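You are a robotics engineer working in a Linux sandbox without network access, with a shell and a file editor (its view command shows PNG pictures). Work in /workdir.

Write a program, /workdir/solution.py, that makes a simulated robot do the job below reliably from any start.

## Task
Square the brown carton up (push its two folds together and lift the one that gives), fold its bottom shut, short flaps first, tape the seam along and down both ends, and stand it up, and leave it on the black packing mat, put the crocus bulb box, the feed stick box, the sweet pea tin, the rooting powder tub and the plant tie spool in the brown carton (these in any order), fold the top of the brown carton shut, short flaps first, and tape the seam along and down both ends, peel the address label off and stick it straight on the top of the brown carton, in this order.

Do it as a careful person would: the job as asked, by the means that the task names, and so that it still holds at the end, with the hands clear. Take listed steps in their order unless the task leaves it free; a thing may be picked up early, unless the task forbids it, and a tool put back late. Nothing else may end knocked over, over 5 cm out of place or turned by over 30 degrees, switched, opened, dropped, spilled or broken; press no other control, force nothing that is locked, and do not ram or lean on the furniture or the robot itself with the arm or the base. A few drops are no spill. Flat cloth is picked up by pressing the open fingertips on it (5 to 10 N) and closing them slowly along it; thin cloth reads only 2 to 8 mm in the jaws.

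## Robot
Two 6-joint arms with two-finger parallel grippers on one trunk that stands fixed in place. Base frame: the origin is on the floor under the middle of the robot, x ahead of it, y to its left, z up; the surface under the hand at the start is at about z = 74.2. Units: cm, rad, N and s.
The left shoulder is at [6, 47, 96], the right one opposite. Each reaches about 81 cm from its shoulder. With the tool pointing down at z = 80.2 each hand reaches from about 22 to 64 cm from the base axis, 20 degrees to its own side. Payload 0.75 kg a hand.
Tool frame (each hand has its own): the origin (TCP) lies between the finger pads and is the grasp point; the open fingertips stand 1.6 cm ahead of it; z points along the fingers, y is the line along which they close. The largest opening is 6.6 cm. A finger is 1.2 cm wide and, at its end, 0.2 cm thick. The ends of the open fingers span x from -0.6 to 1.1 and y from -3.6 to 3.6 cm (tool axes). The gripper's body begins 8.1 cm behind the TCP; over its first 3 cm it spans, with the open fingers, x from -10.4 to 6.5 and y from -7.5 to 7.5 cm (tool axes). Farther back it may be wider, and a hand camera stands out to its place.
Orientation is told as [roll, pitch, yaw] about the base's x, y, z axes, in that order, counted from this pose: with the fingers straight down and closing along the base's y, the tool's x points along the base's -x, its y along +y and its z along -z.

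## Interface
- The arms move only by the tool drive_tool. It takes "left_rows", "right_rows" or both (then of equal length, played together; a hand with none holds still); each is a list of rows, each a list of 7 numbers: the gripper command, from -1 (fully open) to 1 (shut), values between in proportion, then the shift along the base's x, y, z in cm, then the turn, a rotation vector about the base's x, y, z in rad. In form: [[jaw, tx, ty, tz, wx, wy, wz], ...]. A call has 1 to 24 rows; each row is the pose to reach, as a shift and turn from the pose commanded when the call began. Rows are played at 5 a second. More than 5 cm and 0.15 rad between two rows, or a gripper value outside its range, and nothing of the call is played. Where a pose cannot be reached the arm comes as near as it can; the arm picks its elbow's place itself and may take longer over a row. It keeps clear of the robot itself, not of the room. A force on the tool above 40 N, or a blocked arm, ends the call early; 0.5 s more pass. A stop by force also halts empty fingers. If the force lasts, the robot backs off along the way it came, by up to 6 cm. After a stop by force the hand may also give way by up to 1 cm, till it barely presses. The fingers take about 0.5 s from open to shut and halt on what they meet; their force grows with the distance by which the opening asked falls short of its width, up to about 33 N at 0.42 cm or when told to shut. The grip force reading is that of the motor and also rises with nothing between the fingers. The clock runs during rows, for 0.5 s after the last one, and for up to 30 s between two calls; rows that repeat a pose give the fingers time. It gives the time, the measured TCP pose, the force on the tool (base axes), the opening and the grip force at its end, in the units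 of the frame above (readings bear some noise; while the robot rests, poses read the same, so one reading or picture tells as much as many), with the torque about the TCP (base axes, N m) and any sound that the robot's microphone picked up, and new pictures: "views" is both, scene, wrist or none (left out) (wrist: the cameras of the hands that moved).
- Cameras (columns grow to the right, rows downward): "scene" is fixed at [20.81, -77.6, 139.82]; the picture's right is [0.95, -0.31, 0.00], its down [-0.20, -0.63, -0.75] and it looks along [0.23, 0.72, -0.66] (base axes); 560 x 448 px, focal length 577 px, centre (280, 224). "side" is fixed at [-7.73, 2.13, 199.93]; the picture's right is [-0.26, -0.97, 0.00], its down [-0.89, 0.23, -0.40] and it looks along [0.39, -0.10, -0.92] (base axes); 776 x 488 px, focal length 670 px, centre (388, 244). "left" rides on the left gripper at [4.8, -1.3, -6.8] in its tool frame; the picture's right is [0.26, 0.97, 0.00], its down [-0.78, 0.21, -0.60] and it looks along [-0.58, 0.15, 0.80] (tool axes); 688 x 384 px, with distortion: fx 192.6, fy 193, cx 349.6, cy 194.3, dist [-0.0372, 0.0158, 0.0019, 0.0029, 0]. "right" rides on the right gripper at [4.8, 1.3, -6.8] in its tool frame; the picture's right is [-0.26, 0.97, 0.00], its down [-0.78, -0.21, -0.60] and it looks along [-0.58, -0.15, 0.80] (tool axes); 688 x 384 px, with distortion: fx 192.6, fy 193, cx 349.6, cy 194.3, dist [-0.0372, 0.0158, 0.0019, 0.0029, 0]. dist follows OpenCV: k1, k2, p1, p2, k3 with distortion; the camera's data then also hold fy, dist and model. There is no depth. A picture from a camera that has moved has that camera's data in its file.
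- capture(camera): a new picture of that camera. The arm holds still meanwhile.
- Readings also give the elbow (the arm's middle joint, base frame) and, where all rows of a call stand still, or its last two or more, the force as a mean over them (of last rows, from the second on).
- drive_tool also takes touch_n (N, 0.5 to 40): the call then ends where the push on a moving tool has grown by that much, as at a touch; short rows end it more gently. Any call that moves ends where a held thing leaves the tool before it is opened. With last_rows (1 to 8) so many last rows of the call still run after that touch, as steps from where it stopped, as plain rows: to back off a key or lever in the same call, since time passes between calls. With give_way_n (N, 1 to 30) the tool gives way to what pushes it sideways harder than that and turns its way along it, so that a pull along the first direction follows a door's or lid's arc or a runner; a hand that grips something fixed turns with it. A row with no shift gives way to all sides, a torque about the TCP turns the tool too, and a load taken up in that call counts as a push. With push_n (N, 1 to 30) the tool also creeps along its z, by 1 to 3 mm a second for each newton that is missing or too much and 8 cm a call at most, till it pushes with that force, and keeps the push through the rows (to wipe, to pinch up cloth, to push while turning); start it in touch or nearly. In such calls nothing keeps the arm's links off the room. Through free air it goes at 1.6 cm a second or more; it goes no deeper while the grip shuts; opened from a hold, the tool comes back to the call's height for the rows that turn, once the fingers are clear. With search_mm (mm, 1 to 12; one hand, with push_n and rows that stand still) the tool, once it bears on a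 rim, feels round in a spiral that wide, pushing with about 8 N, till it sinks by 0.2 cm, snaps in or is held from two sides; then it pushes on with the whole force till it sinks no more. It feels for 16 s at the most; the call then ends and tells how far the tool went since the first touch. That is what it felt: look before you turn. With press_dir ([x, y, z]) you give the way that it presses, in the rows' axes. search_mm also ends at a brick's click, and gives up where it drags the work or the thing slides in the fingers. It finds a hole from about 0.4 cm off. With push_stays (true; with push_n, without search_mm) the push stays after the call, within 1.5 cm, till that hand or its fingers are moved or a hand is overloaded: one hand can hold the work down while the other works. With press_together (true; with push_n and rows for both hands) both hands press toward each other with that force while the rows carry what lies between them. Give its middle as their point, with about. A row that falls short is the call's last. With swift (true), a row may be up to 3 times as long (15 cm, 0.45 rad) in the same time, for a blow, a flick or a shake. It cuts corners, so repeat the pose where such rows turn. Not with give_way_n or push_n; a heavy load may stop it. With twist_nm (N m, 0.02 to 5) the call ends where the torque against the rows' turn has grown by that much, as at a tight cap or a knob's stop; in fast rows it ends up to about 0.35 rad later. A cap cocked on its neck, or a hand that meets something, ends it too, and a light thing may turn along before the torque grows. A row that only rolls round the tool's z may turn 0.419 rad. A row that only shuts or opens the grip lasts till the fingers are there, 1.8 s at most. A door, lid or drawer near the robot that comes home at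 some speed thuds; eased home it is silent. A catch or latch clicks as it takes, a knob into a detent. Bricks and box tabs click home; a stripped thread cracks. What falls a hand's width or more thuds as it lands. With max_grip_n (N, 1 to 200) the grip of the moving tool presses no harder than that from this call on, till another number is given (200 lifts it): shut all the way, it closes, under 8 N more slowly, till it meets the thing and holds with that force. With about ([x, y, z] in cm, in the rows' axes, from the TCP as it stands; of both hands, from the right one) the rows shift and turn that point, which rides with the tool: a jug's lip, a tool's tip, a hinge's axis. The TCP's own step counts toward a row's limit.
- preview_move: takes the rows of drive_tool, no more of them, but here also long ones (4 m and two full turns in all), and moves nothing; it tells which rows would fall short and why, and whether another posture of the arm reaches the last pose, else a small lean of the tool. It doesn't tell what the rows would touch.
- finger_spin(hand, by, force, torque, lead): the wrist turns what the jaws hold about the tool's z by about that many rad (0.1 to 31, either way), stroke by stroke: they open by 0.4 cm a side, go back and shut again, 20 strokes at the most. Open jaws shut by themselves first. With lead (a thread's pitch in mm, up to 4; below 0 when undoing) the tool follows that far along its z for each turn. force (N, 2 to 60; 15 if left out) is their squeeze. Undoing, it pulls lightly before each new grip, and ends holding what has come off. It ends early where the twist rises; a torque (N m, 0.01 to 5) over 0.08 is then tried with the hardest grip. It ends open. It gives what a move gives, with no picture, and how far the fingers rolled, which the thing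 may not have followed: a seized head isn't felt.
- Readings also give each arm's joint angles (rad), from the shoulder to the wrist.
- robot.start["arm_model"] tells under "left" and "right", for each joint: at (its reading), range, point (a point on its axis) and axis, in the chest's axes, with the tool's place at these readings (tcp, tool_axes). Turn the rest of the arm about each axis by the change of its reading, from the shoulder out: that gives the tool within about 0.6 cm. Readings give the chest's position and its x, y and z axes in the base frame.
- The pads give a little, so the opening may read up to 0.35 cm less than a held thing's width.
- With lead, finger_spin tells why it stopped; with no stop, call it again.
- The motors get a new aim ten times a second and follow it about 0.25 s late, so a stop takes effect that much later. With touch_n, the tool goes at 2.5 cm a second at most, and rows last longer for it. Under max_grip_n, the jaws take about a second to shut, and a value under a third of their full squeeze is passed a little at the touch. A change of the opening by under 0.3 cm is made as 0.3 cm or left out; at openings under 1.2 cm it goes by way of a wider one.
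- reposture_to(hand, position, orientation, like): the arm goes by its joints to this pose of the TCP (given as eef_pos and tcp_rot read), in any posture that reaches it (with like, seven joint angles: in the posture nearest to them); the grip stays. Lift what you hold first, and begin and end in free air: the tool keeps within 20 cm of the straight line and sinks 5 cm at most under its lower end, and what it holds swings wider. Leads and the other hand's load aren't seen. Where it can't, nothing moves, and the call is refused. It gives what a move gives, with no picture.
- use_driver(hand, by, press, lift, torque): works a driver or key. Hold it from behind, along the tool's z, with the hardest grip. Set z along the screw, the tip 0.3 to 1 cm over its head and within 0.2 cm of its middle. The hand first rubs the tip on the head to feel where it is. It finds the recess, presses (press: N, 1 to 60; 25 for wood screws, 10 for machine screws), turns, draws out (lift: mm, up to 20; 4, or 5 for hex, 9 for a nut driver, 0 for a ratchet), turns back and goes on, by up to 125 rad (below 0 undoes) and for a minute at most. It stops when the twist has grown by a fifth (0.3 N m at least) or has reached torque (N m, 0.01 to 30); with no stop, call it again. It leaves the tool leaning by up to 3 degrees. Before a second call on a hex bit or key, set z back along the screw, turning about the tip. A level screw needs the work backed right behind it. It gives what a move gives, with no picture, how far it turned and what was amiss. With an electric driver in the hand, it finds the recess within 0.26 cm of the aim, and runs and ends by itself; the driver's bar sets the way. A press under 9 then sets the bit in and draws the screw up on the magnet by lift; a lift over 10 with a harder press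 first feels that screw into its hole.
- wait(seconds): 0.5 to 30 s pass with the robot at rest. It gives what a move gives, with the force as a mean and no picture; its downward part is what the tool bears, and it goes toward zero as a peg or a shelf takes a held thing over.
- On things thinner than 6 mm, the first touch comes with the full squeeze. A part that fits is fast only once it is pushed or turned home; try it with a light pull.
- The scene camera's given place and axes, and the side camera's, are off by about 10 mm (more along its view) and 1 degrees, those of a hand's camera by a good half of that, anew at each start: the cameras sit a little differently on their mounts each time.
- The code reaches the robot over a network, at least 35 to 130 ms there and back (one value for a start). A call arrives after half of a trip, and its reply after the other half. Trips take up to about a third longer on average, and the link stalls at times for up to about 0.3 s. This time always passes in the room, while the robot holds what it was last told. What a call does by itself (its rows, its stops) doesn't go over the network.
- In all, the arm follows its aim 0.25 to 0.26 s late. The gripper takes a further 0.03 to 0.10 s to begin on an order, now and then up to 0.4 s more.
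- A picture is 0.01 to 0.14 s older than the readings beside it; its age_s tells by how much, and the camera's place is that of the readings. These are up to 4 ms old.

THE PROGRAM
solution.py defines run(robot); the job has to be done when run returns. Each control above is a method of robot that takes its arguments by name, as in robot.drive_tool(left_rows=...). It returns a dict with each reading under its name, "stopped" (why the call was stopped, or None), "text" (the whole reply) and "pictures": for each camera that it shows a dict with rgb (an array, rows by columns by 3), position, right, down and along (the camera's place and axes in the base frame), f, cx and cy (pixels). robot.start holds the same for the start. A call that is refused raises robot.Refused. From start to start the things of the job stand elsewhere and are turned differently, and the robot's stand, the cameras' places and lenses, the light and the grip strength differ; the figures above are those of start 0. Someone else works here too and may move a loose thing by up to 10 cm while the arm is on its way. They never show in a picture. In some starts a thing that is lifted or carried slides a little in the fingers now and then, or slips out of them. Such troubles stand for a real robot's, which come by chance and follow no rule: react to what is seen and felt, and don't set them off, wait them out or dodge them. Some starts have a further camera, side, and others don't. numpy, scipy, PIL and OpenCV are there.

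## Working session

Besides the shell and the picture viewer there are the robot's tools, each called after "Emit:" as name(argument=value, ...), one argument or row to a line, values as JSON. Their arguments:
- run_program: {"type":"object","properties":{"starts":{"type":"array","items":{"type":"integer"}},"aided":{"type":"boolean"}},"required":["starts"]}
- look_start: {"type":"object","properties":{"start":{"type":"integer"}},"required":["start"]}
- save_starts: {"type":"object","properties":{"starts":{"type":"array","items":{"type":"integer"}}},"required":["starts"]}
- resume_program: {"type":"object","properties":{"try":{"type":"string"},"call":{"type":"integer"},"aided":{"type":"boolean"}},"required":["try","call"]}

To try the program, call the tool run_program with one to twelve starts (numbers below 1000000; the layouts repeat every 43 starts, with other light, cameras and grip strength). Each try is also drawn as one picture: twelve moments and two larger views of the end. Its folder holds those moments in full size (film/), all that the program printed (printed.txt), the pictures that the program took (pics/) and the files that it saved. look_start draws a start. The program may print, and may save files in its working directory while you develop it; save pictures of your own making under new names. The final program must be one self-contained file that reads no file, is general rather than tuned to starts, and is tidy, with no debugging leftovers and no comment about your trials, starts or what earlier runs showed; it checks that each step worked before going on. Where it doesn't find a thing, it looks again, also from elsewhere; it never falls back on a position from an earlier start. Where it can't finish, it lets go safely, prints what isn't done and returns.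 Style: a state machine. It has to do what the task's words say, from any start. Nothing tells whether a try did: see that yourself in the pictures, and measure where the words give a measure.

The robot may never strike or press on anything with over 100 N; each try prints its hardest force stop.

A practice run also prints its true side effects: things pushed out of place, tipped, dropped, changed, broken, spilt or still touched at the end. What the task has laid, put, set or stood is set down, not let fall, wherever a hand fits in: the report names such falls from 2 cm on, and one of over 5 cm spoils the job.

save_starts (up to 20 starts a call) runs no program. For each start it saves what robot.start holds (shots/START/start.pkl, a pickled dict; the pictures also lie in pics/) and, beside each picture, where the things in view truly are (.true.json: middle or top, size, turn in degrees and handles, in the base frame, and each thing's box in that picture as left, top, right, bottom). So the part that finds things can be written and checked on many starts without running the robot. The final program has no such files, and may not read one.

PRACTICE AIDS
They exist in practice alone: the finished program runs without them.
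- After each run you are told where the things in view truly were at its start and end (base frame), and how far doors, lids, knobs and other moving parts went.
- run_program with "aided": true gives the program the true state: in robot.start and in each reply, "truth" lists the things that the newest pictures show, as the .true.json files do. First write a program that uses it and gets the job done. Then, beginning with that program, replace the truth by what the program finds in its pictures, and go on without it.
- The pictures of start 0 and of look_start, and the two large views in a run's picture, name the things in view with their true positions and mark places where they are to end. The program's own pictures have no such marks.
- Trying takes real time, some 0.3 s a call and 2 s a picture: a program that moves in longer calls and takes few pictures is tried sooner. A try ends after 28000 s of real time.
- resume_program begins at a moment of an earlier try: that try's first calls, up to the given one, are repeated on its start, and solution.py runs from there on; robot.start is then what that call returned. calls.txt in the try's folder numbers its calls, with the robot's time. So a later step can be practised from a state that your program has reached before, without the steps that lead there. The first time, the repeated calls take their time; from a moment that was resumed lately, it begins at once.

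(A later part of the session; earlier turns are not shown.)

```bash
cd /workdir; cat src/70_job.py | sed -n 1,520p
```

```text
# ---------------------------------------------------------------------------- the job

SURVEY = [(34, 16, 100, 0, 0, 0), (25, 11, 106, -15, -20, 55), (24, 15, 94, -35, 15, 55), (33, 38, 98, -35, 25, 50),
          (30, 30, 104, 0, -15, 0), (32, 35, 108, 20, -25, -60), (34, 17, 93, 35, 20, -55), (28, 42, 102, 0, 0, -25)]
PITCHES = (0, -10, -20, 10, -30, 20, -40, -50)         # of a hand that takes a thing; below 0 toward its camera
ROLLS = (0, 10, -10, 18, -18)           # of that hand; a low box yields to it
TRIES = 8
FOLD_HOLDS = (19, 0.9), (23, 1.1), (19, 0.7)           # left hand's lean, right one's height: the folds give only if pushed between the layers
HOVER, NEAR, FLOOR_Z = 5.0, 18.0, 75.0
SPLAYED = -40.0                         # how the long top flaps rest while the carton is packed
SLOTS = {'feed stick box': (3.4, 0.2, 16), 'crocus bulb box': (-3.0, 0.55, -12), 'sweet pea tin': (3.7, 2.75, 10),
         'rooting powder tub': (-2.8, 4.2, -5), 'plant tie spool': (3.2, 4.8, 5)}     # across, above the floor, hand's roll
CLOSING_YAW = -45.0                     # of the seam, for which both hands reach all flaps
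ROLLER_END, GUN_MIDDLE = ROLLER + 2.1 * Z, vec(8.6, -0.6, -0.8)         # of the gun as it is taken, in tool axes
SKEW = 2.4                              # by which the squared carton stays off square
BALANCED = 22.5                         # the tilt at which the gun stands on its roller by itself
LABEL_BALLS = np.array([[0, -1, 5, 4], [0, -3, 8, 4]])
GUN_BALLS = np.array([[*ROLLER, 3.2], [15, 1, 0, 3.5], [-4.9, 0, 0, 2.5], [-9, 0, 0, 2]]
                     + [[*vec(8.1, -2.3, 0) + 3.2 * azimuth(angle), 3.3] for angle in range(0, 360, 60)]) - [0, 0, 1.5, 0]


def gun_tool(yaw, tilt):
    """Tool axes that stand the gun on its roller over a seam at that yaw, the handle tilted to lead the way."""
    return frame(azimuth(yaw + 90), azimuth(yaw) * sin(tilt) - Z * cos(tilt))


def label_tool(yaw, dip=22.0):
    """Tool axes with the fingers one above the other, pointing along that yaw and a little down."""
    return leaning(-azimuth(yaw), 90 - dip, azimuth(yaw + 90))


def astride(thing, place, turn, pitch, roll=0.0):
    """A goal for the fingers on both sides of a thing that stands at place (x, y, yaw, z)."""
    x, y, yaw, z = place
    tool = about(Z, yaw + turn) @ about(X, roll) @ about(Y, pitch) @ DOWN
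    return Goal(vec(x, y, z + max(0.8, thing.size[2] - 2, 0.3 + FULL_WIDTH / 2 * abs(sin(roll)))), tool)


def survey_goal(arm, x, y, z, roll, pitch, yaw):
    """A pose of the left hand, or its mirror image for the right one."""
    s = -SIGN[arm.side]
    return Goal(vec(x, s * (y + 3) - 3, z), about(Z, s * yaw) @ about(X, s * roll) @ about(Y, pitch) @ DOWN, point=ZERO)


def furniture(mat):
    """What stands fixed round a mat that has its middle there."""
    return dict(table=Solid((60, 0, TABLE_Z - 10), (200, 300, 20.2)), stand=STAND, pole=Solid((-8, 0, 120), (10, 10, 90)),
                planter=Solids(Solid(mat + vec(18.5, 48, 25 + up + 25), (width, width, 50), round=True)
                               for up, width in ((0, 19), (5, 21.5), (10, 24))),
                leaflet=Solid(mat + vec(36.5, 19, 10.5), (10, 43, 31), about(Y, 30)))


class Job:
    """The state machine. Each state is a method that returns the name of the next one."""

    def __init__(self, link):
        self.robot = Robot(link)
        self.eyes = Eyes(self.robot)
        self.left, self.right = self.robot.arms
        self.mat, self.gun, self.label, self.carton = packing_mat(), TapeGun(), address_label(), flat_carton()
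        self.goods = goods()            # those that are still to be packed
        self.in_hand = None             # (arm, thing, the goal at which it was taken)
        self.gun_home = None            # where the gun lay when it was first taken
        self.seat = np.eye(3)           # how the gun is turned in the fingers
        self.spare_strips = 3           # to lay over a strip whose end is short
        self.attempt = 0

    # ------------------------------------------------------------------------ looking

    def note(self, thing):
        self.robot.room[thing.name] = thing.solid()

    def viewpoint(self, arm, target, turn=0.0, distance=35.0):
        """A goal from which the hand's camera sees the target from that arm's side."""
        sight = -unit(azimuth(-SIGN[arm.side] * (105 + turn)) + Z)
        return Goal(target - distance * sight, frame(sight, -X) @ about(Y, 15), point=self.eyes.mounts[arm.side][0])

    def look_at(self, target, turn=0.0, arms=None):
        """Take pictures with the fixed cameras, and with those of the hands from the first viewpoint that is free."""
        robot, goals = self.robot, {}
        for arm, more in product(arms or robot.arms, (0, 25, 50, -25, 70)):
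            goal = self.viewpoint(arm, target, turn + more)
            if arm not in goals and robot.clearance(arm, goal) > 1:
                goals[arm] = goal
        check(goals, 'there is no place to look from')
        robot.travel(goals)
        return self.eyes.look(*(arm.side for arm in goals), *self.eyes.fixed)

    def search(self, thing, views):
        """Look for a thing all over the bench."""
        x, y = self.mat.pose[:2]
        taken = [self.robot.room[name] for name in ('carton', 'tape gun', 'feeder') if name != thing.name]
        return thing.find(views, (22, x + 24, y - 42, y + 60), taken)

    def see(self, thing, views):
        """Look for a thing where it was, then round there, then anywhere."""
        seen = thing.track(views) or thing.track(views, spread=3) or self.search(thing, views)
        self.note(thing)
        return seen

    def locate(self, thing, arms=None):
        """Look at a thing, again and from elsewhere till it is seen. Gives the views that show it."""
        for turn in (0, 25, -20, 10):
            before = thing.centre
            views = self.look_at(at_height(before, max(82, thing.base + thing.size[2] - 4)), turn, arms)
            if self.see(thing, views) and norm(thing.centre - before) < 5:
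                return views
        raise Failed('the %s is not to be seen' % thing.name)

    def park(self, *arms):
        self.robot.travel({arm: survey_goal(arm, *SURVEY[-1]) for arm in arms})

    # ------------------------------------------------------------------------ states

    def survey(self):
        """Look round, work out the true geometry of arms and cameras, and find all things."""
        robot, views = self.robot, []
        robot.room = dict(bench=Solid((60, 0, TABLE_Z), (200, 300, 20)), planter=Solid((60, 36, 124), (30, 46, 52)),
                          back=Solid((80, 0, 85), (46, 90, 40)), pole=Solid((-8, 0, 120), (10, 10, 90)))
        for arm in robot.arms:
            robot.reposture(arm, arm.p + Z, DOWN, 1)
        for pose in SURVEY:
            robot.travel({arm: survey_goal(arm, *pose) for arm in robot.arms})
            views += self.eyes.look(*SIGN)
        views += self.eyes.look(*self.eyes.fixed)
        if min(map(self.eyes.calibrate(views).get, SIGN)) < 200:
            raise Failed('the cameras do not agree')
        views = views[:4] + views[8:10] + views[12:14] + views[16:]
        if not (self.carton.find(views, (22, 62, -45, 20))
                and self.mat.track(views, (*self.carton.pose[:2], 0), 5, rounds=20)):
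            raise Failed('the carton is not to be seen on its mat')
        x, y = self.mat.pose[:2]
        if not (self.gun.find(views, (22, 72, y - 42, y - 10)) and self.label.find(views, (x + 12, x + 34, y - 26, y - 4))):
            raise Failed('the tape gun or the label is not to be seen')
        robot.room = furniture(vec(x, y, TABLE_Z))
        robot.room['feeder'] = Solids(Solid(self.label.centre + back * self.label.axes[:, 0], (11.8, width, 8), self.label.axes)
                                      for back, width in ((0, 8), (3.8, 13)))
        self.note(self.carton)
        self.note(self.gun)
        for thing in self.goods:
            if not self.search(thing, views):
                raise Failed('the %s is not to be seen' % thing.name)
            self.note(thing)
        ahead = max(37.5, x - 3.5)
        self.spot = vec(ahead, max(np.clip(-10, y - 8, y + 8), ahead - 51.5), 0)        # on the mat, in reach of both hands
        self.stage = vec(max(27.5, x - 11.5), self.spot[1] + 23, TABLE_Z)
        return 'make_room'

    def at_fold(self, arm, pose, height=0.0, out=0.0, lean=14.0, along=0.0):
        """A goal for the edges of the left fingertips, or the right hand's outer pad, at a fold of the flat carton."""
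        side = azimuth(pose[2] - 90 * SIGN[arm.side])
        place = vec(*pose[:2], MAT_Z + height) + (18.55 + out) * side
        if arm is self.left:
            return Goal(place, leaning(side, lean, -side), 5.3, TIP + 0.6 * X)
        return Goal(place + along * azimuth(pose[2]), leaning(side, 14, -azimuth(pose[2])), FULL_WIDTH, TIP - 3.3 * Y)

    def square_up(self):
        """Push the two folds of the flat carton together and lift the right one, which gives."""
        self.centre_flat_carton()
        check(any(self.press_folds(*hold) for hold in FOLD_HOLDS), 'the fold did not give')
        self.bend_over()
        return 'stand_on_top'

    def centre_flat_carton(self):
        """Take the flat carton between its folds and slide it to the middle of the mat."""
        robot, left, right = self.robot, self.left, self.right
        self.locate(self.carton)
        start, (x, y, _) = self.carton.pose, self.mat.pose

        def room(pose, outs, *posture):
            return min(sum(min(robot.clearance(arm, self.at_fold(arm, pose, -0.5, out, *posture), ['table', 'carton']), 0.5)
                           for arm in robot.arms) for out in outs)

        lean, along = max(product(range(-1, 30, 3), (0, -2.4, 2.4)),
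                          key=lambda posture: room(start, (0, 1.2), *posture) - abs(posture[0] - 8) / 100)
        end = max((vec(max(39, x - 2.5) + dx, y + dy, 0) for dx in (0, 2, -2) for dy in (0, -1, 1, -2, 2)),
                  key=lambda pose: room(pose, (0, 2), 19, along))

        def beside(arm, height, out=0.0, force=0.0, share=0.0):
            pose = start + (end - start) * share
            place, tool = self.at_fold(arm, pose, height, out, lean + (19 - lean) * share, along)[:2]
            return place, tool, force * azimuth(pose[2] + 90 * SIGN[arm.side])

        robot.travel({arm: self.at_fold(arm, start, 3.5, 0.9, lean, along) for arm in robot.arms})
        for height in (1.4, 0.7):
            robot.move_both(lambda arm: [beside(arm, height, 0.9)], step=1.2)
        robot.feel(robot.arms, -Z, 2.4)
        heights = {left: left.at[2] - MAT_Z + 0.05, right: right.at[2] - MAT_Z + 0.55}
        robot.move_both(lambda arm: [beside(arm, heights[arm] + 0.6, 0.9), beside(arm, heights[arm], 0.5)])
        robot.settle(*robot.arms, within=0.1)
        robot.move_both(lambda arm: [beside(arm, heights[arm], 0, force) for force in (0, 4)], touching=True, step=0.4)
        dbg('touch %.2f' % norm(left.at - right.at))
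        heights[left] -= 0.3
        robot.move_both(lambda arm: [beside(arm, heights[arm], 0, 4, share) for share in np.linspace(0, 1, 10)], touching=True)
        dbg('flat %.2f' % norm(left.at - right.at))
        check(norm(left.at - right.at) > 36.6, 'a finger slipped over a fold')
        self.carton.pose = end
        self.note(self.carton)

    def press_folds(self, lean, height):
        """Shove the carton against the resting right fingertip, raise that fold, and press till it gives."""
        robot, left, right = self.robot, self.left, self.right
        robot.move_both(lambda arm: [(None, None, ZERO)], touching=True)
        robot.move(right, (right.wanted - 0.7 * Y,), touching=True)
        robot.feel([right], -Z, 2.4)
        robot.rise(right, height)
        dbg('risen')
        rests = {right: right.at, left: vec(left.wanted[0], right.at[1] + 37.1, left.at[2] - 0.35)}
        robot.move(left, (rests[left], leaning(Y, lean, -Y)), step=0.4, touching=True)
        dbg('shoved')

        def press(force, lift):
            robot.move_both(lambda arm: [(rests[arm] + (vec(0, lift ** 2 / 74, lift) if arm is right else ZERO), None,
                                          SIGN[arm.side] * force * (Y - lift / 37 * Z))], touching=True, step=0.6)
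            dbg('f%d %.2f' % (force, norm(left.at - right.at)))
            return norm(left.at - right.at)

        flat = press(4, 0)
        check(flat > 36.4, 'a finger slipped over a fold')
        for force in range(7, 27, 3):
            given = flat - press(force, 5.3)
            check(given < 1.2 + force / 20, 'a finger slipped over a fold')
            if given > 0.3 + force / 100:
                return True
        press(6, 0)
        return False

    def bend_over(self):
        """Lead the lifted fold on and well past upright, so that the tube springs back to square."""
        robot, left, right = self.robot, self.left, self.right
        first, lean = left.at + 0.2 * Z, np.degrees(np.arccos(-left.goal[1][2, 2]))
        pinned, x = first - Y * np.clip(first[1] + 9, 0, 9), right.wanted[0]

        def pin(angle):
            share = (cos(22) - cos(angle)) / (cos(22) - cos(70))
            return first + (pinned - first + 0.25 * Z) * share, leaning(Y, lean + (25 - lean) * share, -Y)

        def corner(angle, down=0.0):
            return vec(x, pin(min(angle, 70))[0][1] - 22 - 15 * cos(angle), MAT_Z + 0.35 + 15 * sin(angle) - down)

        robot.move_both(lambda arm: [(*pin(angle), -force * Y) if arm is left else (corner(angle), None, force * Y)
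                                     for angle, force in zip(range(25, 71, 3), [6, 4, 3] + [1.5] * 13)], touching=True)
        dbg('70')
        robot.play({left: left.line(*[(pinned + (0.25 + share * 0.4) * Z, leaning(Y, 25 + 13 * share, -Y)) for share in np.linspace(0, 1, 8)]),
                    right: right.line(*[(corner(70 + 22 * share, 0.3 * share), leaning(-Y, 14 - 8 * share, -X), ZERO)
                                        for share in np.linspace(0, 1, 9)[1:]], (corner(92, 1.3),), step=2)})
        dbg('92')
        robot.move(left, (pinned + 2 * Y + 3 * Z, None, ZERO), (pinned + 12 * (Y + Z),))
        robot.move(right, *[(corner(*step),) for step in ((100, 1.3), (110, 1.1), (120, 0.9), (132, 0.8))], step=1, touching=True)
        dbg('132')
        robot.wait(6)
        robot.move(right, *[(corner(*step),) for step in ((120, 0.2), (110, 0), (100, -0.3))],
                   (corner(90, -3) - Y,), (corner(90, -8) - 12 * Y,), step=2)
        tube = Tube(vec(*(pinned - 11.2 * Y)[:2], 0, 90))
        self.note(tube)
        self.locate(tube)
        check(abs(tube.pose[3] - 90) < 15, 'the carton does not stay square')
        self.carton = tube

    def stand_on_top(self):
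        """Take the tube by a bottom flap and stand it on its top flaps."""
        robot, right, tube = self.robot, self.right, self.carton
        along, across = tube.axes.T[:2]
        grip, tool = tube.back_wall - 5.4 * along, frame(along, -across)
        robot.travel({self.left: survey_goal(self.left, *SURVEY[-1]),
                      right: Goal(grip - 10.5 * along + 2.2 * Z, tool, 6, ZERO)})
        robot.move(right, (grip - 4 * along + 2 * Z,), (grip - 2 * along,), (grip,), step=2)
        robot.settle(right)
        robot.set_opening(right, 0, rows=2)
        dbg('gripped')
        self.carton = carton = Carton(UPTURNED_RIM, (*self.spot[:2], CLOSING_YAW, 90 - tube.pose[3], 0, 0, 0, 0))
        end = carton.at(-7.7 * sin(carton.pose[3]), -7.7, 0.35)
        robot.move(right, (grip + 7 * Z,), (at_height(grip, 102) + 2 * Y, about(across, 35) @ tool),
                   (at_height(end, 102), frame(-Z, -carton.e)), (end + 2 * Z,), step=2.5)
        robot.move(right, (end + 0.7 * Z,), step=1)
        robot.move(right, (end - 0.1 * Z,), step=0.5, touching=True)
        dbg('down')
        robot.set_opening(right, 3.3, rows=2)
        robot.shift(right, 11 * Z)
        self.note(carton)
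        return 'fold_short_flaps'

    def slide_carton(self, end):
        """Take the carton between both hands and slide it to a pose (x, y, yaw)."""
        robot, carton = self.robot, self.carton
        start = carton.pose[:3]

        def on_wall(arm, share, force=0.0, out=0.0, up=0.0):
            x, y, yaw = start + (end - start) * [share ** 2, share ** 2, share * (2 - share)]
            along, side = azimuth(yaw), azimuth(yaw - 90 * SIGN[arm.side])
            lean = np.interp(yaw, (CLOSING_YAW, 15), (34, 18))
            return (vec(x, y, carton.rim - 2.5 + up) + (8.4 + out) * side - 4 * along,
                    leaning(unit(side - along), lean, side) if arm is self.left else leaning(side, 26, side), -force * side)

        robot.travel({arm: Goal(*on_wall(arm, 0, 0, 3, 4)[:2], 0 if arm is self.left else FULL_WIDTH) for arm in robot.arms})
        steps = ([(0, 0, 2.5, 1), (0, 0, 0.7), (0, 2)] + [(share, 10) for share in np.linspace(0, 1, 14)]
                 + [(1, 2), (1, 0, 1), (1, 0, 3, 1), (1, 0, 5, 6)])
        robot.move_both(lambda arm: [on_wall(arm, *step) for step in steps], touching=True, step=9)
        carton.pose[:3] = end
        self.note(carton)
        self.locate(carton)
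        check(norm((carton.pose[:3] - end) * [0.8, 1, 0.2]) < 3.5, 'the carton did not slide along')

    def straighten(self):
        """Look at the carton, and bring it back in line with its spot if it has been shoved aside or askew."""
        carton, across = self.carton, azimuth(CLOSING_YAW + 90)
        self.locate(carton)
        in_line = vec(*(carton.at() + across * ((self.spot - carton.at()) @ across))[:2], CLOSING_YAW)
        if norm((carton.pose[:3] - in_line) * [1, 1, 0.33]) > 3.2:
            self.slide_carton(in_line)

    def fold_short_flaps(self):
        carton = self.carton
        self.straighten()
        for which in (0, 1):
            if carton.flaps[which] < 90:
                self.fold_short_flap(which)
                carton.flaps[which] = 45
                self.locate(carton)
                check(carton.flaps_seen[which] > 22, 'a short flap still stands')
                carton.flaps[which] = 90
        return 'seal'

    def fold_short_flap(self, which):
        """Press on the flap's edge with the sloping back of a finger, then pinch it against its wall."""
        robot, right, carton = self.robot, self.right, self.carton
        way, angle = (1, -1)[which], carton.flaps[which]
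        out, hinge = way * azimuth(carton.pose[2] - carton.pose[3]), carton.at(11.15 * way)
        upright = frame(-Z, np.cross(out, Z) * way)

        def tool(lean):
            return about(np.cross(out, Z), lean) @ upright

        def on_edge(angle, force=0.0, up=0.0):
            edge = hinge + FLAP * (Z * cos(angle) - out * sin(angle))
            return edge + 2.5 * (out * cos(24) - Z * sin(24)) + up * Z, tool(42), -force * (Z + 0.2 * out)

        robot.travel({right: Goal(*on_edge(angle - 5, 0, 3)[:2], FULL_WIDTH, TIP - 3.5 * Y * np.sign(upright[:, 1] @ out))})
        robot.move(right, on_edge(angle, 0, 1))
        robot.move(right, on_edge(angle), on_edge(angle + 2, 3.5),
                   *[on_edge(step, np.interp(step, (20, 40), (7, 4.2))) for step in np.arange(angle + 12, 62, 8)],
                   *[(hinge - 5.4 * out + up * Z, tool(lean), -4.9 * Z) for up, lean in ((1.5, 29), (0.7, 10), (0.1, 0))],
                   (hinge - 4.2 * out - 3 * Z, about(np.cross(Z, upright[:, 0]), 10) @ upright), step=1, touching=True)
        robot.set_opening(right, 1.7)
        dbg('pinched')
        robot.wait(5)
        robot.set_opening(right, 5.5)
        robot.shift(right, 12 * Z)

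    def seal(self):
        """Fold the long flaps down, hold them, and tape the seam."""
        carton = self.carton
        if self.attempt or carton.flaps[2] == 90:
            carton.flaps[2:] = 20
            self.straighten()
            carton.flaps[2:] = np.clip(carton.flaps_seen[2:] - 15, SPLAYED, 20)
        self.fold_long_flaps()
        carton.flaps[2] = 70
        self.locate(carton, [self.right])
        check(carton.flaps_seen[2] > 62, 'a long flap has sprung up')
        carton.flaps[2] = 90
        self.note(carton)
        self.take_gun()
        self.tape_seam()
        return 'put_gun_away'

    def put_gun_away(self):
        if self.in_hand:
            self.robot.move(self.left, (None, None, ZERO), (self.left.wanted + 6 * self.carton.n + 5 * Z,))
            if not self.put_gun_back():
                self.take_gun()
                self.put_gun_back()
            self.bend_right_wrist(1)
        return 'check_tape'

    def check_tape(self):
        """See that the tape goes well down both end walls."""
        carton = self.carton
        views = self.locate(carton)
        print('#reach', [np.round(list(carton.tape_reach(views, end)), 1) for end in (1, -1)])
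        if self.spare_strips and any(max(carton.tape_reach(views, end), default=5) < 2.8 for end in (1, -1)):
            self.spare_strips -= 1
            return 'seal'
        return 'turn_over' if carton.rim == UPTURNED_RIM else 'slide_over'

    def fold_long_flaps(self):
        """Push the flaps down in turn, the other hand steadying the carton; then the left one holds both."""
        robot, left, right, carton = self.robot, self.left, self.right, self.carton
        e, n = carton.e, carton.n
        tools = {left: leaning(0.64 * n - 0.77 * e, 50, -0.77 * n - 0.64 * e) @ about(Z, -20), right: leaning(-n, 24, -n)}
        first = {left: carton.flaps[2], right: carton.flaps[3]}

        def on_flap(arm, angle, force=0.0, up=0.0, back=0.0, lever=5.8):
            out, late = -SIGN[arm.side] * n, np.clip((angle - 40) / 45, 0, 1)
            along, lever = (3.7, lever - 0.2 * late) if arm is right else (0.5 - 0.8 * late, lever - 0.7 * late)
            place = (carton.at(along, 0, 0.35 + up) + (7.7 + back) * out
                     + lever * (Z * cos(angle) - out * sin(angle)) + 0.5 * (out * cos(angle) + Z * sin(angle)))
            return place, tools[arm], -force * (out * cos(angle - 20 + 20 * late) + Z * sin(angle - 20 + 20 * late))

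        def pushing(arm):
            forces = (2, 6, 7, 12) if arm is right else (2, 8, 9, 12)
            return [(angle, np.interp(angle, (first[arm], max(first[arm], 0) + 15, 60, 90), forces))
                    for angle in np.linspace(first[arm], 90, 16)]

        def steadying(force=0.0, back=0.0):
            return on_flap(left, first[left], 0, 0, back, 2)[0] + e, tools[left], -force * n

        robot.travel({arm: Goal(*on_flap(arm, first[arm] - 10, 0, 3, 3)[:2], opening)
                      for arm, opening in ((right, FULL_WIDTH), (left, 0))})
        robot.move_both(lambda arm: [steadying(0, 2) if arm is left else on_flap(right, first[right], 0, 0, 2)])
        robot.move_both(lambda arm: [steadying(force * np.interp(angle, (30, 85), (0.7, 0.15))) if arm is left else
                                     on_flap(right, angle, force) for angle, force in [(first[right], 0)] + pushing(right)],
                        touching=True)
        dbg('right down')
        carton.pose[:2] += n[:2] * np.clip((left.at - left.wanted) @ n, -2.5, 2.5)
        robot.move(left, steadying(0, 1), on_flap(left, first[left], 0, 0, 1),
                   *[on_flap(left, *step) for step in pushing(left)], touching=True)
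        dbg('down')
        robot.move(left, *[on_flap(left, *step) for step in ((88, 8), (86, 4), (80, 0), (70, 0, 0.5), (60, 0, 1, 1), (50, 0, 2, 2))])
        robot.move(left, (carton.at(-5, 2, 7), leaning(-e, 48, -Z)), opening=FULL_WIDTH)
        robot.move(left, (carton.at(-5, 1, 3), None, -2 * Z), (carton.at(-5, 0, 0.55), None, -16 * Z), step=1, touching=True)
        robot.move(right, (None, None, ZERO), (right.wanted + 5 * Z - 3 * n,))
        dbg('held')
        carton.flaps[:] = 90
        self.note(carton)

    def turn_over(self):
        """Take the carton by two opposite corners, roll it over in the air and stand it on its taped bottom."""
        robot, carton = self.robot, self.carton
        self.locate(carton)
        start, end = carton.at(0, 0, -6.7), at_height(self.spot, MAT_Z + 7)
        top = vec(min(start[0], end[0], 38) - 1, (start[1] + end[1]) / 2, 94.5)
        over = about(carton.e - carton.n, 180) @ carton.axes
        landed = about(Z, CLOSING_YAW - carton.pose[2]) @ over

        def at_corner(arm, middle, axes, pitch, force=10.0, out=0.0):
            e, n, up = axes.T
            corner, inward = SIGN[arm.side] * (HALF_LENGTH * e - HALF_WIDTH * n), SIGN[arm.side] * unit(n - e)
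            return (middle + corner + inward * (3.3 - out - 0.6 * abs(sin(pitch))),
                    frame(inward * cos(pitch) - up * sin(pitch), up), -force * unit(corner))

        def hold(steps, **options):
            robot.move_both(lambda arm: [at_corner(arm, *step) for step in steps], touching=True, step=9, **options)

        robot.travel({arm: Goal(*at_corner(arm, start, carton.axes, 30, 0, 6)[:2]) for arm in robot.arms})
        robot.settle(*robot.arms)
        hold([(start, carton.axes, 30, 0, out) for out in (4, 2, 1.2, 0.6, 0.2)]
             + [(start, carton.axes, 30, force) for force in (2, 5, 8, 10, 10)])
        hold([(start + (top - start) * [t * t, t * t, t], carton.axes, 30 - 20 * t) for t in np.linspace(0, 1, 9)]
             + [(top, about(carton.e - carton.n, angle) @ carton.axes, 10 * cos(angle)) for angle in range(5, 181, 5)])
        dbg('rolled %.2f' % norm(self.left.at - self.right.at))
        hold([(end + (top - end) * [t * t, t * t, t], between((end, landed), (top, over), t)[1], 28 * t - 38)
              for t in np.linspace(1, 0.04, 13)] + [(end - down * Z, landed, -38) for down in (0, 0.4, 0.8, 0.8)])
        dbg('landed %.2f' % norm(self.left.at - self.right.at))
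        hold([(end + up * Z, landed, -38, force, out)
              for force, out, up in ((5, 0, -0.4), (0, 0, 0), (0, 1, 0), (0, 3, 0), (0, 5, 1), (0, 7, 4), (0, 8, 8), (0, 8, 12))])
        self.carton = Carton(UPRIGHT_RIM, (*end[:2], CLOSING_YAW + 90, 0, 0, 0, 0, 0))
        self.note(self.carton)
        return 'open_top'

    def open_top(self):
        """Bend the long top flaps outward, to make way for the hand."""
        robot, carton = self.robot, self.carton
        self.locate(carton)

        def in_flap(arm, angle, force=0.0, up=0.0):
            out = -SIGN[arm.side] * carton.n
            face = out * cos(angle) - Z * sin(angle)
            return (carton.at(0, 0, up) + 7.5 * out + 5.5 * (out * sin(angle) + Z * cos(angle)) - 0.6 * face,
                    leaning(out, 40, out), force * face)

        robot.travel({arm: Goal(*in_flap(arm, -25, 0, 6)[:2], 0) for arm in robot.arms})
        robot.settle(*robot.arms)
        robot.move_both(lambda arm: [in_flap(arm, -25), in_flap(arm, -10, 1)]
                        + [in_flap(arm, angle, 2) for angle in np.linspace(0, 75, 9)], touching=True, step=1.5)
        dbg('splayed')
        robot.wait(2)
        robot.move_both(lambda arm: [in_flap(arm, 55, 0, 1), in_flap(arm, 20, 0, 3), in_flap(arm, 20, 0, 9)], step=2)
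        carton.flaps[2:] = SPLAYED
        self.note(carton)
        self.locate(carton)
        check(carton.flaps_seen[2:].mean() < -15, 'the long top flaps are still in the way')
        return 'swing_round'

    def swing_round(self):
        """Take the carton by an end wall and turn it on the mat to where it is packed and shut."""
        robot, right, carton = self.robot, self.right, self.carton
        start, end = carton.pose[:3], vec(*self.spot[:2], CLOSING_YAW + 180)

        def on_wall(share, up):
            x, y, yaw = start + (end - start) * share
            return vec(x, y, carton.rim + up) - 11.2 * azimuth(yaw), leaning(-azimuth(yaw + 90), 12, azimuth(yaw + 90))

        robot.travel({self.left: survey_goal(self.left, *SURVEY[-1]), right: Goal(*on_wall(0, 10), 5)})
        robot.move(right, on_wall(0, -0.3))
        robot.settle(right)
        robot.set_opening(right, 0, rows=2)
        dbg('wall')
        check(0.1 < right.width < 0.8, 'the end wall is not in the hand')
        robot.move(right, *[on_wall(share, -0.2) for share in np.linspace(0, 1, 13)], step=2, touching=True)
        robot.set_opening(right, 4.3)
        robot.shift(right, 11 * Z)
        carton.pose = vec(*end[:2], CLOSING_YAW, *carton.pose[[3, 5, 4, 7, 6]])
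        self.note(carton)
        self.locate(carton)
        return 'pack'

    # ------------------------------------------------------------------------ the goods

    def grips(self, arm, thing, place, need, pitches=PITCHES, rolls=(0,), skip=()):
        """The ways (turn, pitch, roll) for a hand to come down astride a thing there with room to spare, handiest first."""
        ahead = heading(place[:2] - arm.true.shoulder[:2]) - place[2]
        turns = sorted((0, 180) if thing.period else ahead + np.arange(0, 360, 30), key=lambda turn: abs(wrap(turn - ahead)))
        for roll, pitch, turn in product(rolls if thing.period else (0,), pitches, turns):
            tip, tool = astride(thing, place, turn, pitch, roll)[:2]
            if all(self.robot.clearance(arm, Goal(tip + up * Z, tool), (thing.name, *skip), 0.05 if need else 0.02) > need
                   for up in (0.6, HOVER)):
                yield turn, pitch, roll

    def plan(self, arm, thing, places):
```

```bash
cd /workdir; cat src/70_job.py | sed -n 520,991p
```

```text
    def plan(self, arm, thing, places):
        """A grip on the thing, and the first of the places where it can be set down with that grip; or None."""
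        for need in (0.9, 0.4, 0):
            tried = set()
            for grip in self.grips(arm, thing, thing.place, need, rolls=ROLLS):
                for place in () if grip[1] in tried else places:
                    for release in self.grips(arm, thing, place, need, grip[1:2]):
                        return grip, place, release
                tried.add(grip[1])

    def hover_over(self, arm, thing, grip):
        """Bring the hand over a thing, with its camera looking at a slant, and see that the thing is still there."""
        robot, before = self.robot, thing.pose
        tip, tool = astride(thing, thing.place, *grip)[:2]
        goals = [Goal(tip + HOVER * Z + share * max(0, 3 + 0.15 * grip[1]) * np.cross(tool[:, 1], -Z), tool) for share in (1, 0.5, 0)]
        robot.travel({arm: next((goal for goal in goals if robot.clearance(arm, goal) > 0.8), goals[-1])})
        views = self.eyes.look(arm.side)
        others = [name for name in self.eyes.mounts if name != arm.side]
        if not (thing.track(views) or thing.track(views + self.eyes.look(*others), judge=max)):
            self.look_for(thing)
            raise Failed('the %s is not where it was' % thing.name)
        self.note(thing)
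        check(norm((thing.pose - before) * [1, 1, 0.1]) < 2.5, 'the %s has moved' % thing.name)

    def pick_up(self, arm, thing, grip):
        """Look at the thing from just above, take it and lift it."""
        robot = self.robot
        self.hover_over(arm, thing, grip)
        tip, tool = astride(thing, thing.place, *grip)[:2]
        robot.move(arm, (tip + 4 * Z, tool), (tip + 3 * Z,))
        robot.settle(arm)
        robot.move(arm, (tip,), step=1)
        robot.settle(arm, within=0.35, times=1)
        good_dbg('astride %s' % (grip,), arm, thing)
        check(arm.at[2] - tip[2] < 1, 'a finger has landed on the %s' % thing.name)
        if grip[2]:
            robot.move(arm, (tip - 0.03 * abs(grip[2]) * Z,), touching=True)
        robot.set_opening(arm, 0, rows=2)
        self.in_hand = arm, thing, (tip, tool)
        self.check_grip()
        del robot.room[thing.name]
        ends = np.outer([-1, 0, 1], np.cross(tool[:, 1], Z)) * (thing.size[0] - thing.size[1]) / 2
        arm.carried = np.c_[(thing.centre + ends - tip) @ tool + TIP, np.full(3, thing.size[1] / 2 + 0.2)]
        robot.move(arm, (tip + HOVER * Z,), step=2)
        good_dbg('lifted', arm, thing)

    def check_grip(self):
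        arm, thing, _ = self.in_hand
        check(-0.8 < arm.width - thing.size[1] < 0.6, 'the %s is not in the hand' % thing.name)

    def set_down(self, tip, tool, up=HOVER, width=None):
        """Carry the thing in the hand to above its place, lower it, let go and draw back."""
        robot, (arm, thing, _) = self.robot, self.in_hand
        robot.travel({arm: Goal(tip + up * Z, tool, 0)}, speed=0.8)
        if width is None:
            self.check_grip()
        robot.move(arm, (tip + 2.5 * Z,), step=2.5)
        robot.settle(arm)
        robot.move(arm, (tip + 0.1 * Z,), step=0.8, touching=True)
        good_dbg('set', arm, thing)
        if width is None:
            self.check_grip()
            check(arm.at[2] - tip[2] < 2, 'the %s does not go down to its place' % thing.name)
        robot.set_opening(arm, min(FULL_WIDTH, arm.width + 1.2), rows=2)
        self.in_hand = None
        arm.empty_hand()
        robot.move(arm, (tip + 3 * Z - 1.5 * tool[:, 1] * tool[2, 1],), step=1.5, touching=True)
        robot.move(arm, (tip + up * Z,), opening=FULL_WIDTH)
        good_dbg('left', arm, thing)

    def bring(self, arm, thing, places):
        """Move a thing to the first of the places that will do. False if the arm has no way to."""
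        plan = self.plan(arm, thing, places)
        if plan:
            grip, place, release = plan
            self.park(self.robot.other(arm))
            self.pick_up(arm, thing, grip)
            self.set_down(*astride(thing, place, *release)[:2])
            thing.pose, thing.base = place[:3], place[3]
            self.note(thing)
        return bool(plan)

    def look_for(self, thing):
        """Look all over the bench for one of the goods."""
        robot, views = self.robot, []
        for pose in (SURVEY[k] for k in (7, 4, 0, 5, 3, 1)):
            goals = {arm: survey_goal(arm, *pose) for arm in robot.arms}
            robot.travel({arm: goal for arm, goal in goals.items() if robot.clearance(arm, goal) > 2})
            views += self.eyes.look(*(SIGN if views else self.eyes.mounts))
            for thing.base in sorted({thing.base, TABLE_Z}, reverse=True) if len(views) > 5 else ():
                if self.see(thing, views):
                    return
        raise Failed('the %s is not to be seen' % thing.name)

    def keep_out(self):
        """Where no goods may stand: round the carton's spot, and where goods pass from hand to hand."""
        return [Solid(at_height(self.spot, TABLE_Z), (33, 33, 20), round=True),
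                Solid(self.stage, (13, 13, 20), round=True)]

    def is_in_the_way(self, thing):
        robot, zones = self.robot, self.keep_out()[:1 if thing is self.goods[0] else 2]
        if any(thing.solid().distance(at_height(zone.centre, thing.centre[2])) < zone.half[0] for zone in zones):
            return True
        others = [name for name in robot.room if name != thing.name]
        if self.carton.flat and max(robot.clearance(self.left, self.at_fold(self.left, self.carton.pose, 0, 0.9, lean), others)
                                    for lean in (2, 14)) < -0.2:
            return True
        robot.room['open carton'] = Carton(UPRIGHT_RIM, (*self.spot[:2], CLOSING_YAW, 0, 0, 0, SPLAYED, SPLAYED)).solid()
        hemmed_in = not any(self.grips(self.left, thing, thing.place, 0.3, rolls=ROLLS[:3], skip=[other.name for other in self.goods]))
        del robot.room['open carton']
        return hemmed_in

    def free_places(self, thing, shunned):
        """Places to the left of the mat that are clear of everything and far from the shunned things, the nearest first."""
        x, y = self.mat.pose[:2]
        solids = Solids(self.keep_out() + [other.solid() for other in self.goods if other is not thing]
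                        + [Solid(other.centre, (2 * NEAR - 10, 2 * NEAR - 10, 20), round=True) for other in shunned])
        places = [vec(px, py, heading(vec(px, py) - self.left.true.shoulder[:2]), TABLE_Z)
                  for px in np.arange(x - 9, x + 19, 3) for py in np.arange(max(y + 31, 12), 50, 3)]
        places = [place for place in places if solids.distance(at_height(place, TABLE_Z + 1)) > thing.size[0] / 2 + 3.5]
        return sorted(places, key=lambda place: norm(place[:2] - thing.pose[:2]))

    def move_aside(self, thing, shunned=()):
        """Bring a thing to a free place; the right hand passes it on by way of the flat carton."""
        x, y = self.carton.pose[:2]
        return (self.bring(self.left, thing, self.free_places(thing, shunned))
                or self.carton.flat and thing.base == TABLE_Z
                and self.bring(self.right, thing, [vec(x - 3, min(y + 12, 0), yaw, MAT_Z + 1.1) for yaw in (90, 60)]))

    def clear_round(self, thing):
        """Move aside one of the goods that hem a thing in."""
        gaps = {other: norm(other.centre - thing.centre) for other in self.goods if other is not thing}
        check(any(self.move_aside(other, [thing]) for other in sorted(gaps, key=gaps.get) if gaps[other] < NEAR),
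              'no hand gets at the %s' % thing.name)

    def make_room(self):
        """Move aside the goods that will be in the way, or that no hand will get at once the carton stands."""
        in_the_way = sorted(filter(self.is_in_the_way, self.goods), key=lambda thing: (-thing.base, -thing.pose[1]))
        if not in_the_way:
            return 'square_up' if self.carton.flat else 'pack'
        if not any(map(self.move_aside, in_the_way)):
            self.clear_round(in_the_way[0])
        return 'make_room'

    def pack(self):
        """Put the next of the goods into the carton: the left hand brings it near, the right one puts it in."""
        robot, right, carton, thing = self.robot, self.right, self.carton, self.goods[0]
        pitches = (-15, -10, -20, -5, -25)
        grip = next(self.grips(right, thing, thing.place, 0.3, pitches), None)
        if grip is None:
            places = [vec(*(self.stage[:2] + way), yaw, TABLE_Z) for way in product((0, 2), (0, 2, -2, 4)) for yaw in (65, 50, 80)]
            places = [place for place in places if any(self.grips(right, thing, place, 0.9, pitches))]
            if not self.bring(self.left, thing, places):
                self.clear_round(thing)
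            return 'pack'
        self.straighten()
        self.park(self.left)
        self.pick_up(right, thing, grip)
        across, up, roll = SLOTS[thing.name]
        slot = vec(*carton.at(0, across)[:2], carton.pose[2], FLOOR_Z + up)
        self.set_down(*astride(thing, slot, 0, grip[1], roll)[:2], up=20 - up)
        self.goods.pop(0)
        return 'pack' if self.goods else 'fold_short_flaps'

    # ------------------------------------------------------------------------ taping

    def rolling_up(self):
        """Stops for the roller's lower end while the gun, which is too heavy to lift flat, rolls upright on it."""
        lying, upright = frame(-Z, self.gun.axes[:, 0]), gun_tool(CLOSING_YAW, BALANCED) @ about(X, 5)
        shares = np.linspace(self.handle_roll() / 87, 1, 16)
        tools = [between((ZERO, lying), (ZERO, upright), share)[1] for share in shares]
        aside = np.clip(35 + self.gun.pose[1] - self.carton.pose[1], 0, 6) * np.clip(4 * (shares - shares[0]), 0, 1)
        pressed = 0.7 * np.clip(np.arange(15, -1, -1) / 4, 0, 1)
        return [(at_height(self.gun.pose, TABLE_Z + 0.1 + 1.2 * norm(tool[:2, 2]) - down) - way * Y, tool)
                for tool, way, down in zip(tools, aside, pressed)]

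    def handle_roll(self):
        """By how much the hand must roll at the gun's handle for the forearm to stay within its range."""
        def spare(roll):
            return min(0.05, margin(self.right.true.inverse(*self.at_handle(roll=roll), bend=-1)))
        return max((10.5, 12, 14, 16, 18), key=spare)

    def at_handle(self, up=0.0, ahead=0.0, roll=None):
        axes, roll = self.gun.axes, (roll or self.handle_roll()) + 0.3 * up
        return at_height(self.gun.pose, 76.1 + up) + axes @ vec(ahead - 18.6, 3.36, 0), axes @ about(X, roll) @ frame(-Z, X)

    def bend_right_wrist(self, bend):
        """Swing the wrist over to its other bend, at a place with free air all round."""
        tools = {1: DOWN, -1: about(X, 20) @ frame(-Z, X)}
        for place in (vec(36, -48, 95), vec(34, -54, 98), vec(38, -52, 101)):
            if self.right.bend != bend:
                self.robot.travel({self.right: Goal(place, tools[-bend], self.right.opening, ZERO)})
                with suppress(Failed):
                    self.robot.reposture(self.right, place, tools[bend], bend)
        check(self.right.bend == bend, 'the right wrist does not swing over')

    def hover_over_gun(self):
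        for up in (17, 21, 15, 19):
            before = self.gun.pose
            self.robot.travel({self.right: Goal(*self.at_handle(up, 4), FULL_WIDTH, ZERO)})
            views = self.eyes.look('right')
            seen = self.gun.track(views) or self.see(self.gun, views + self.eyes.look('scene'))
            self.note(self.gun)
            if seen and norm((self.gun.pose - before) * [1, 1, 0.2]) < 3:
                return
        raise Failed('the tape gun is not to be seen')

    def regrip(self):
        """Loosen the fingers on the gun, which stands balanced on its roller, and wriggle them deeper onto its handle."""
        robot, right = self.robot, self.right
        robot.set_opening(right, 2.8)
        right.point, right.load = vec(ROLLER[0], 0, -0.8), (0.001, ZERO)
        tool = gun_tool(CLOSING_YAW, BALANCED)
        robot.move(right, *[(right.wanted + tool @ vec(along, 0, deeper), tool) for along, deeper in
                            ((-0.6, 0.4), (0.6, 1), (-0.6, 1.4), (0.6, 1.3), (0, 1.2))], step=0.7, touching=True)
        robot.set_opening(right, 0, rows=2)
        right.point = ROLLER_END

    def take_gun(self):
        robot, right = self.robot, self.right
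        self.bend_right_wrist(-1)
        self.hover_over_gun()
        robot.move(right, self.at_handle(6), opening=4.3)
        robot.move(right, self.at_handle(), step=1.2)
        robot.settle(right)
        robot.set_opening(right, 0, rows=2)
        dbg('gun')
        self.in_hand = right, self.gun, None
        self.gun_home = self.gun.pose if self.gun_home is None else self.gun_home
        check(1.6 < right.width < 3.3, 'the tape gun is not in the hand')
        del robot.room[self.gun.name]
        right.point, right.load = ROLLER_END, (0.003, ZERO)
        robot.move(right, *self.rolling_up(), touching=True)
        self.regrip()
        right.load, right.carried = (0.005, GUN_MIDDLE), GUN_BALLS
        robot.shift(right, 4.7 * Z)
        dbg('up')
        check(1.5 < right.width < 2.4, 'the tape gun has slid in the hand')
        self.seat_gun(0, -2, 0)

    def seat_gun(self, along, ahead, swivel):
        """Allow for how the gun sits in the fingers."""
        self.seat = about(Y, swivel)
        self.right.point = vec(along, 0, ahead) + self.seat @ ROLLER

    def put_gun_back(self):
        """Roll the gun down onto its side. True if it then lies where it was found."""
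        robot, right, gun = self.robot, self.right, self.gun
        gun.pose = self.gun_home
        stops, home = self.rolling_up()[::-1], gun.centre
        robot.travel({right: Goal(stops[0][0] + 6.7 * Z, stops[0][1], 0, ROLLER_END)})
        robot.move(right, (stops[0][0] + 1.2 * Z,), step=1.5)
        right.load = (0.003, ZERO)
        robot.move(right, *stops, touching=True)
        right.empty_hand()
        right.point = ZERO
        robot.move(right, self.at_handle(), step=1, touching=True)
        robot.set_opening(right, 4.3, rows=2)
        self.in_hand = None
        self.note(gun)
        robot.move(right, self.at_handle(7))
        self.hover_over_gun()
        return norm(gun.centre - home) < 3.8 and abs(wrap(gun.pose[2] - self.gun_home[2])) < 22

    def on_seam(self, s, up, tilt, down=0.0):
        """A stop for the roller's axle, at a place along the seam and above the carton's rim."""
        skew = (SKEW if self.carton.rim == UPTURNED_RIM else -SKEW) * (abs(s) > 12.3)
        return self.carton.at(s, 0, up), gun_tool(self.carton.pose[2] - skew, tilt) @ self.seat.T, -down * Z

    def roll(self, *stops):
        """Lead the roller through the stops. Gives how often tape was heard to come off the roll."""
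        before = self.robot.sounds.count('rip')
        self.robot.move(self.right, *stops, step=1, touching=True)
        gun_dbg(self.carton)
        return self.robot.sounds.count('rip') - before

    def feel_end(self, end, up, tilt):
        """Creep up to an end wall till the roller is held back. Gives where along the seam it first touched."""
        robot, right, lags = self.robot, self.right, []
        start = 14.7 - end / 2
        robot.move(right, *[self.on_seam(end * s, up, tilt) for s in (start + 0.8, start)], step=0.5, touching=True)
        for s in np.arange(start - 0.3, 10, -0.3):
            robot.move(right, self.on_seam(end * s, up, tilt), touching=True)
            lags.append(end * (right.at - right.wanted) @ self.carton.e)
            if lags[-1] > np.median(lags) + 0.45:
                print('#lags', s, np.round(np.array(lags) * 10).astype(int))
                return s + lags[-1] - np.median(lags)
        raise Failed('the roller finds no end wall')

    def tape_end(self, end, first, last):
        """Roll along an end wall from one (height, tilt) to another, gently, for the push twists the gun in the fingers."""
        carton = self.carton
        carton.pose[:2] += end * (self.feel_end(end, *first) - 12.4) * carton.e[:2]

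        def on_wall(force, share=0.0):
            return (*self.on_seam(end * 12.4, *(first + (last - first) * share))[:2], -end * force * carton.e)

        def stroke(force):
            return self.roll(*[on_wall(force + 0.6 * share, share) for share in np.linspace(0, 1, 6)])

        force = 3.0
        if end > 0:
            self.roll(self.on_seam(13.1, *first), on_wall(0))
            for force in np.arange(2.8, 7, 0.6):
                self.roll(on_wall(force), on_wall(force))
                if 'rip' in self.robot.sounds:
                    break
            check('rip' in self.robot.sounds, 'the tape does not catch')
        check(any(stroke(force + more) for more in (1.5, 2.3, 3.1)), 'the tape does not stick to an end wall')
        self.roll(on_wall(0, 1))

    def tape_seam(self):
        """Lay the tape up one end wall, along the seam and down the other wall, and tear it off over the blade."""
        robot, left, right, carton = self.robot, self.left, self.right, self.carton

        def roll(*stops):
            return self.roll(*[self.on_seam(*stop) for stop in stops])

        def goal(*stop):
            return Goal(*self.on_seam(*stop)[:2], 0, right.point)

        def steepest(s, up, tilts):
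            return max(tilts, key=lambda tilt: min(0.4, robot.clearance(right, goal(s, up, tilt), ['carton'])))

        hold, side = carton.at(1, 4, 0.55), azimuth(carton.pose[2] + 122)
        robot.travel({right: goal(16, 4, -10)})
        along, ahead, swivel = self.gun.seat(self.eyes.look('left'), right)
        check(abs(swivel) < 4.5, 'the tape gun sits askew in the hand')
        self.seat_gun(along, ahead, swivel)
        first = steepest(15, -4.2, range(-50, -5, 5))
        robot.travel({right: goal(15, -4, first)})
        robot.settle(right)
        robot.sounds = ''
        self.tape_end(1, vec(-3.1, first), vec(0.8, first))
        roll((14.1, 0.8, first), (14.1, 3.5, -15), (11, 3.5, -10))
        _, ahead, swivel = self.gun.seat(self.eyes.look('left'), right)
        self.seat_gun(along, ahead, swivel)
        roll((9.5, 3.3, -10), (9.4, 2.3, -10), (9.4, 1.8, -10, 8), (9.4, 1.8, -10, 8))
        rips = roll((3, 1.8, -5, 8))
        check(norm(right.at - right.wanted) < 1.5, 'the roller does not get round the corner')
        robot.move(left, (None, None, ZERO), (left.wanted + 3 * Z - carton.e,))
        robot.travel({left: Goal(hold + 7 * side + 2.5 * Z, leaning(side, 58, -Z), 0)})
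        rips += roll((-3.5, 1.8, 10, 8), (-9, 1.7, 25, 8))
        robot.move(left, (hold + 1.5 * Z,))
        robot.move(left, (hold, None, -16 * Z), touching=True)
        corner, last = (steepest(-14, up, range(70, 57, -2)) for up in (-0.9, -4.6))
        dbg('tilt %d %d %d' % (first, corner, last))
        rips += roll((-12.3, 1.4, 30, 6), (-13.6, 1, 36, 5), (-14.4, 0.2, 50), (-14.8, -0.5, corner))
        check(rips > 3, 'the tape does not stick along the seam')
        self.seat_gun(along, ahead + 0.25, swivel + 2)   # the pull of the tape has turned it on by this much
        self.tape_end(-1, vec(-0.6, corner), vec(-4.3, last))
        roll((-19, -4.5, 45), (-22, 5, 23))
        check(robot.sounds.count('snap') == 1, 'the tape is not cut in one piece')

    # ------------------------------------------------------------------------ the label

    def slide_over(self):
        """Slide the carton to the left of the mat, out of the way to the label."""
        self.locate(self.carton)
        self.slide_carton(vec(*self.mat.pose[:2], 0) + vec(-1, 11, 15))
        return 'put_label_on'

    def put_label_on(self):
        """Peel the label off by its free end, lay it along the seam, pin it with the left hand and let go."""
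        robot, left, right, carton, label = self.robot, self.left, self.right, self.carton, self.label
        self.locate(label, [right])
        self.bend_right_wrist(-1)
        ahead = label.axes[:, 0]
        pinch = at_height(label.centre - 3.6 * ahead, label.base + label.size[2] - 0.15)
        tool = max((label_tool(label.pose[2], dip) for dip in (22, 28, 34)),
                   key=lambda tool: min(0.8, robot.clearance(right, Goal(pinch - 2 * ahead, tool, 3), ['feeder', 'label'])))
        robot.travel({right: Goal(pinch - 5 * ahead + Z, tool, 3), left: self.on_label(3, 8, 8, 0)})
        robot.move(right, (pinch - 2.5 * ahead,), step=1.5)
        robot.settle(right)
        robot.move(right, (pinch,), step=0.7, touching=True)
        robot.set_opening(right, 0, rows=2)
        good_dbg('pinched', right, label, 'right')
        robot.move(right, *[(pinch - back * ahead + up * Z,) for back, up in ((6, 6), (10, 9), (10, 14))], step=0.8)
        good_dbg('peeled', right, label, 'right', 'scene')
        right.carried = LABEL_BALLS
        robot.travel({right: Goal(carton.at(-1.5, 0, 12), label_tool(carton.pose[2]), 0)}, speed=0.5)
        robot.move(right, (carton.at(-1.5, 0, 8.4),), step=1.5)
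        robot.settle(right)
        good_dbg('over', right, label, 'right', 'left')
        check(not label.track(self.eyes.look('scene')), 'the label is still on its feeder')
        robot.rows_per_call = 8
        robot.move(right, *[(carton.at(s, 0, up),) for s, up in ((-1.5, 5.4), (-2.6, 3.4), (-3.4, 1.6))], step=0.7)
        good_dbg('laid', right, label, 'left')
        robot.move(left, self.on_label(3, 0, 2.5)[:2])
        robot.move(left, (carton.at(3, 0, 0.5),), (None, None, -8 * Z), step=1, touching=True)
        robot.set_opening(right, 1.3, rows=2)
        right.empty_hand()
        robot.move(right, (carton.at(-8.4, 0, 1.6),), step=0.6, touching=True)
        robot.move(right, (carton.at(-12, 0, 8),), (carton.at(-14, -5, 14),))
        good_dbg('out', right, label, 'left')
        label.pose, label.base = carton.pose[:3].copy(), carton.rim + 0.4 - label.size[2]
        return 'press_label'

    def on_label(self, s, n, up, opening=3.2):
        carton = self.carton
        return Goal(carton.at(s, n, up), leaning(carton.n, 42, -carton.n), opening)

    def press_label(self):
        """Dab the label down all over with the left fingertips."""
        robot, left, carton, label = self.robot, self.left, self.carton, self.label
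        robot.move(left, (None, None, ZERO), (left.wanted + 2 * Z,))
        robot.move(left, self.on_label(3, 0, 3)[:2], opening=3.2)
        before = label.centre
        for along, across in product((3.2, -3.2), (0, 2.7, -2.7)):
            place = at_height(before, carton.rim + 0.5) + label.axes @ vec(along, across, 0)
            robot.move(left, (place + 2 * Z,), (place,), (None, None, -8 * Z), step=1.5, touching=True)
            robot.move(left, (None, None, ZERO), (place + 2.5 * Z,), step=1.5)
            good_dbg('dab', left, label)
        self.locate(label, [left])
        check(norm(label.centre - before) < 1.3, 'the label is not pressed down all over')
        check(abs(wrap(label.pose[2] - carton.pose[2], 180)) < 8, 'the label is not straight')
        return 'done'

    # ------------------------------------------------------------------------ troubles

    def draw_back(self, arm):
        """Bring a hand out of touch, the way it came and up."""
        with suppress(Failed):
            self.robot.move(arm, (None, None, ZERO), touching=True)
        if arm.width > 0.2 and not (self.in_hand and self.in_hand[0] is arm):
            self.robot.set_opening(arm, max(arm.width, 4))
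        for length, way in product((12, 7, 3), (2 * Z - arm.tool[:, 2], Z, -arm.tool[:, 2])):
            end = Goal(arm.wanted + unit(way) * np.clip(97 - arm.wanted[2], 0.1, length), arm.goal[1], arm.width, arm.point)
            if self.robot.clearance(arm, end, set(self.robot.room) - {'planter'}) > 1:
                with suppress(Failed):
                    return self.robot.move(arm, end[:2], step=1.5)

    def free_hands(self):
        """Draw the hands back, and put what one of them holds back where it was."""
        for arm in self.right, self.left:
            self.draw_back(arm)
        if self.in_hand:
            arm, thing, taken = self.in_hand
            if thing is self.gun and arm.width > 1:
                self.put_gun_back()
            elif arm.width > 1:
                self.set_down(*taken, width=arm.width)
            self.in_hand = None
            arm.empty_hand()
            self.note(thing)
        if self.label.base == TABLE_Z:
            self.bend_right_wrist(1)
            self.park(self.left, self.right)
            for arm in self.robot.arms:
                self.robot.reposture(arm, arm.p + Z, arm.tool, 1)

    def step(self, state):
        """Run a state and give the next one. After a trouble, free the hands and try again."""
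        for self.attempt in range(TRIES):
            try:
                return getattr(self, state)()
            except Failed as trouble:
                print('%s: %s' % (state, trouble))
            for _ in range(2):
                with suppress(Failed):
                    self.free_hands()
                    break
        raise Failed('it did not work in %d tries' % TRIES)


def run(robot):
    job, state = Job(robot), 'survey'
    try:
        while state != 'done':
            state = job.step(state)
    except (Failed, robot.Refused) as trouble:
        print('Not done: %s and all after it (%s).' % (state.replace('_', ' '), trouble))
```

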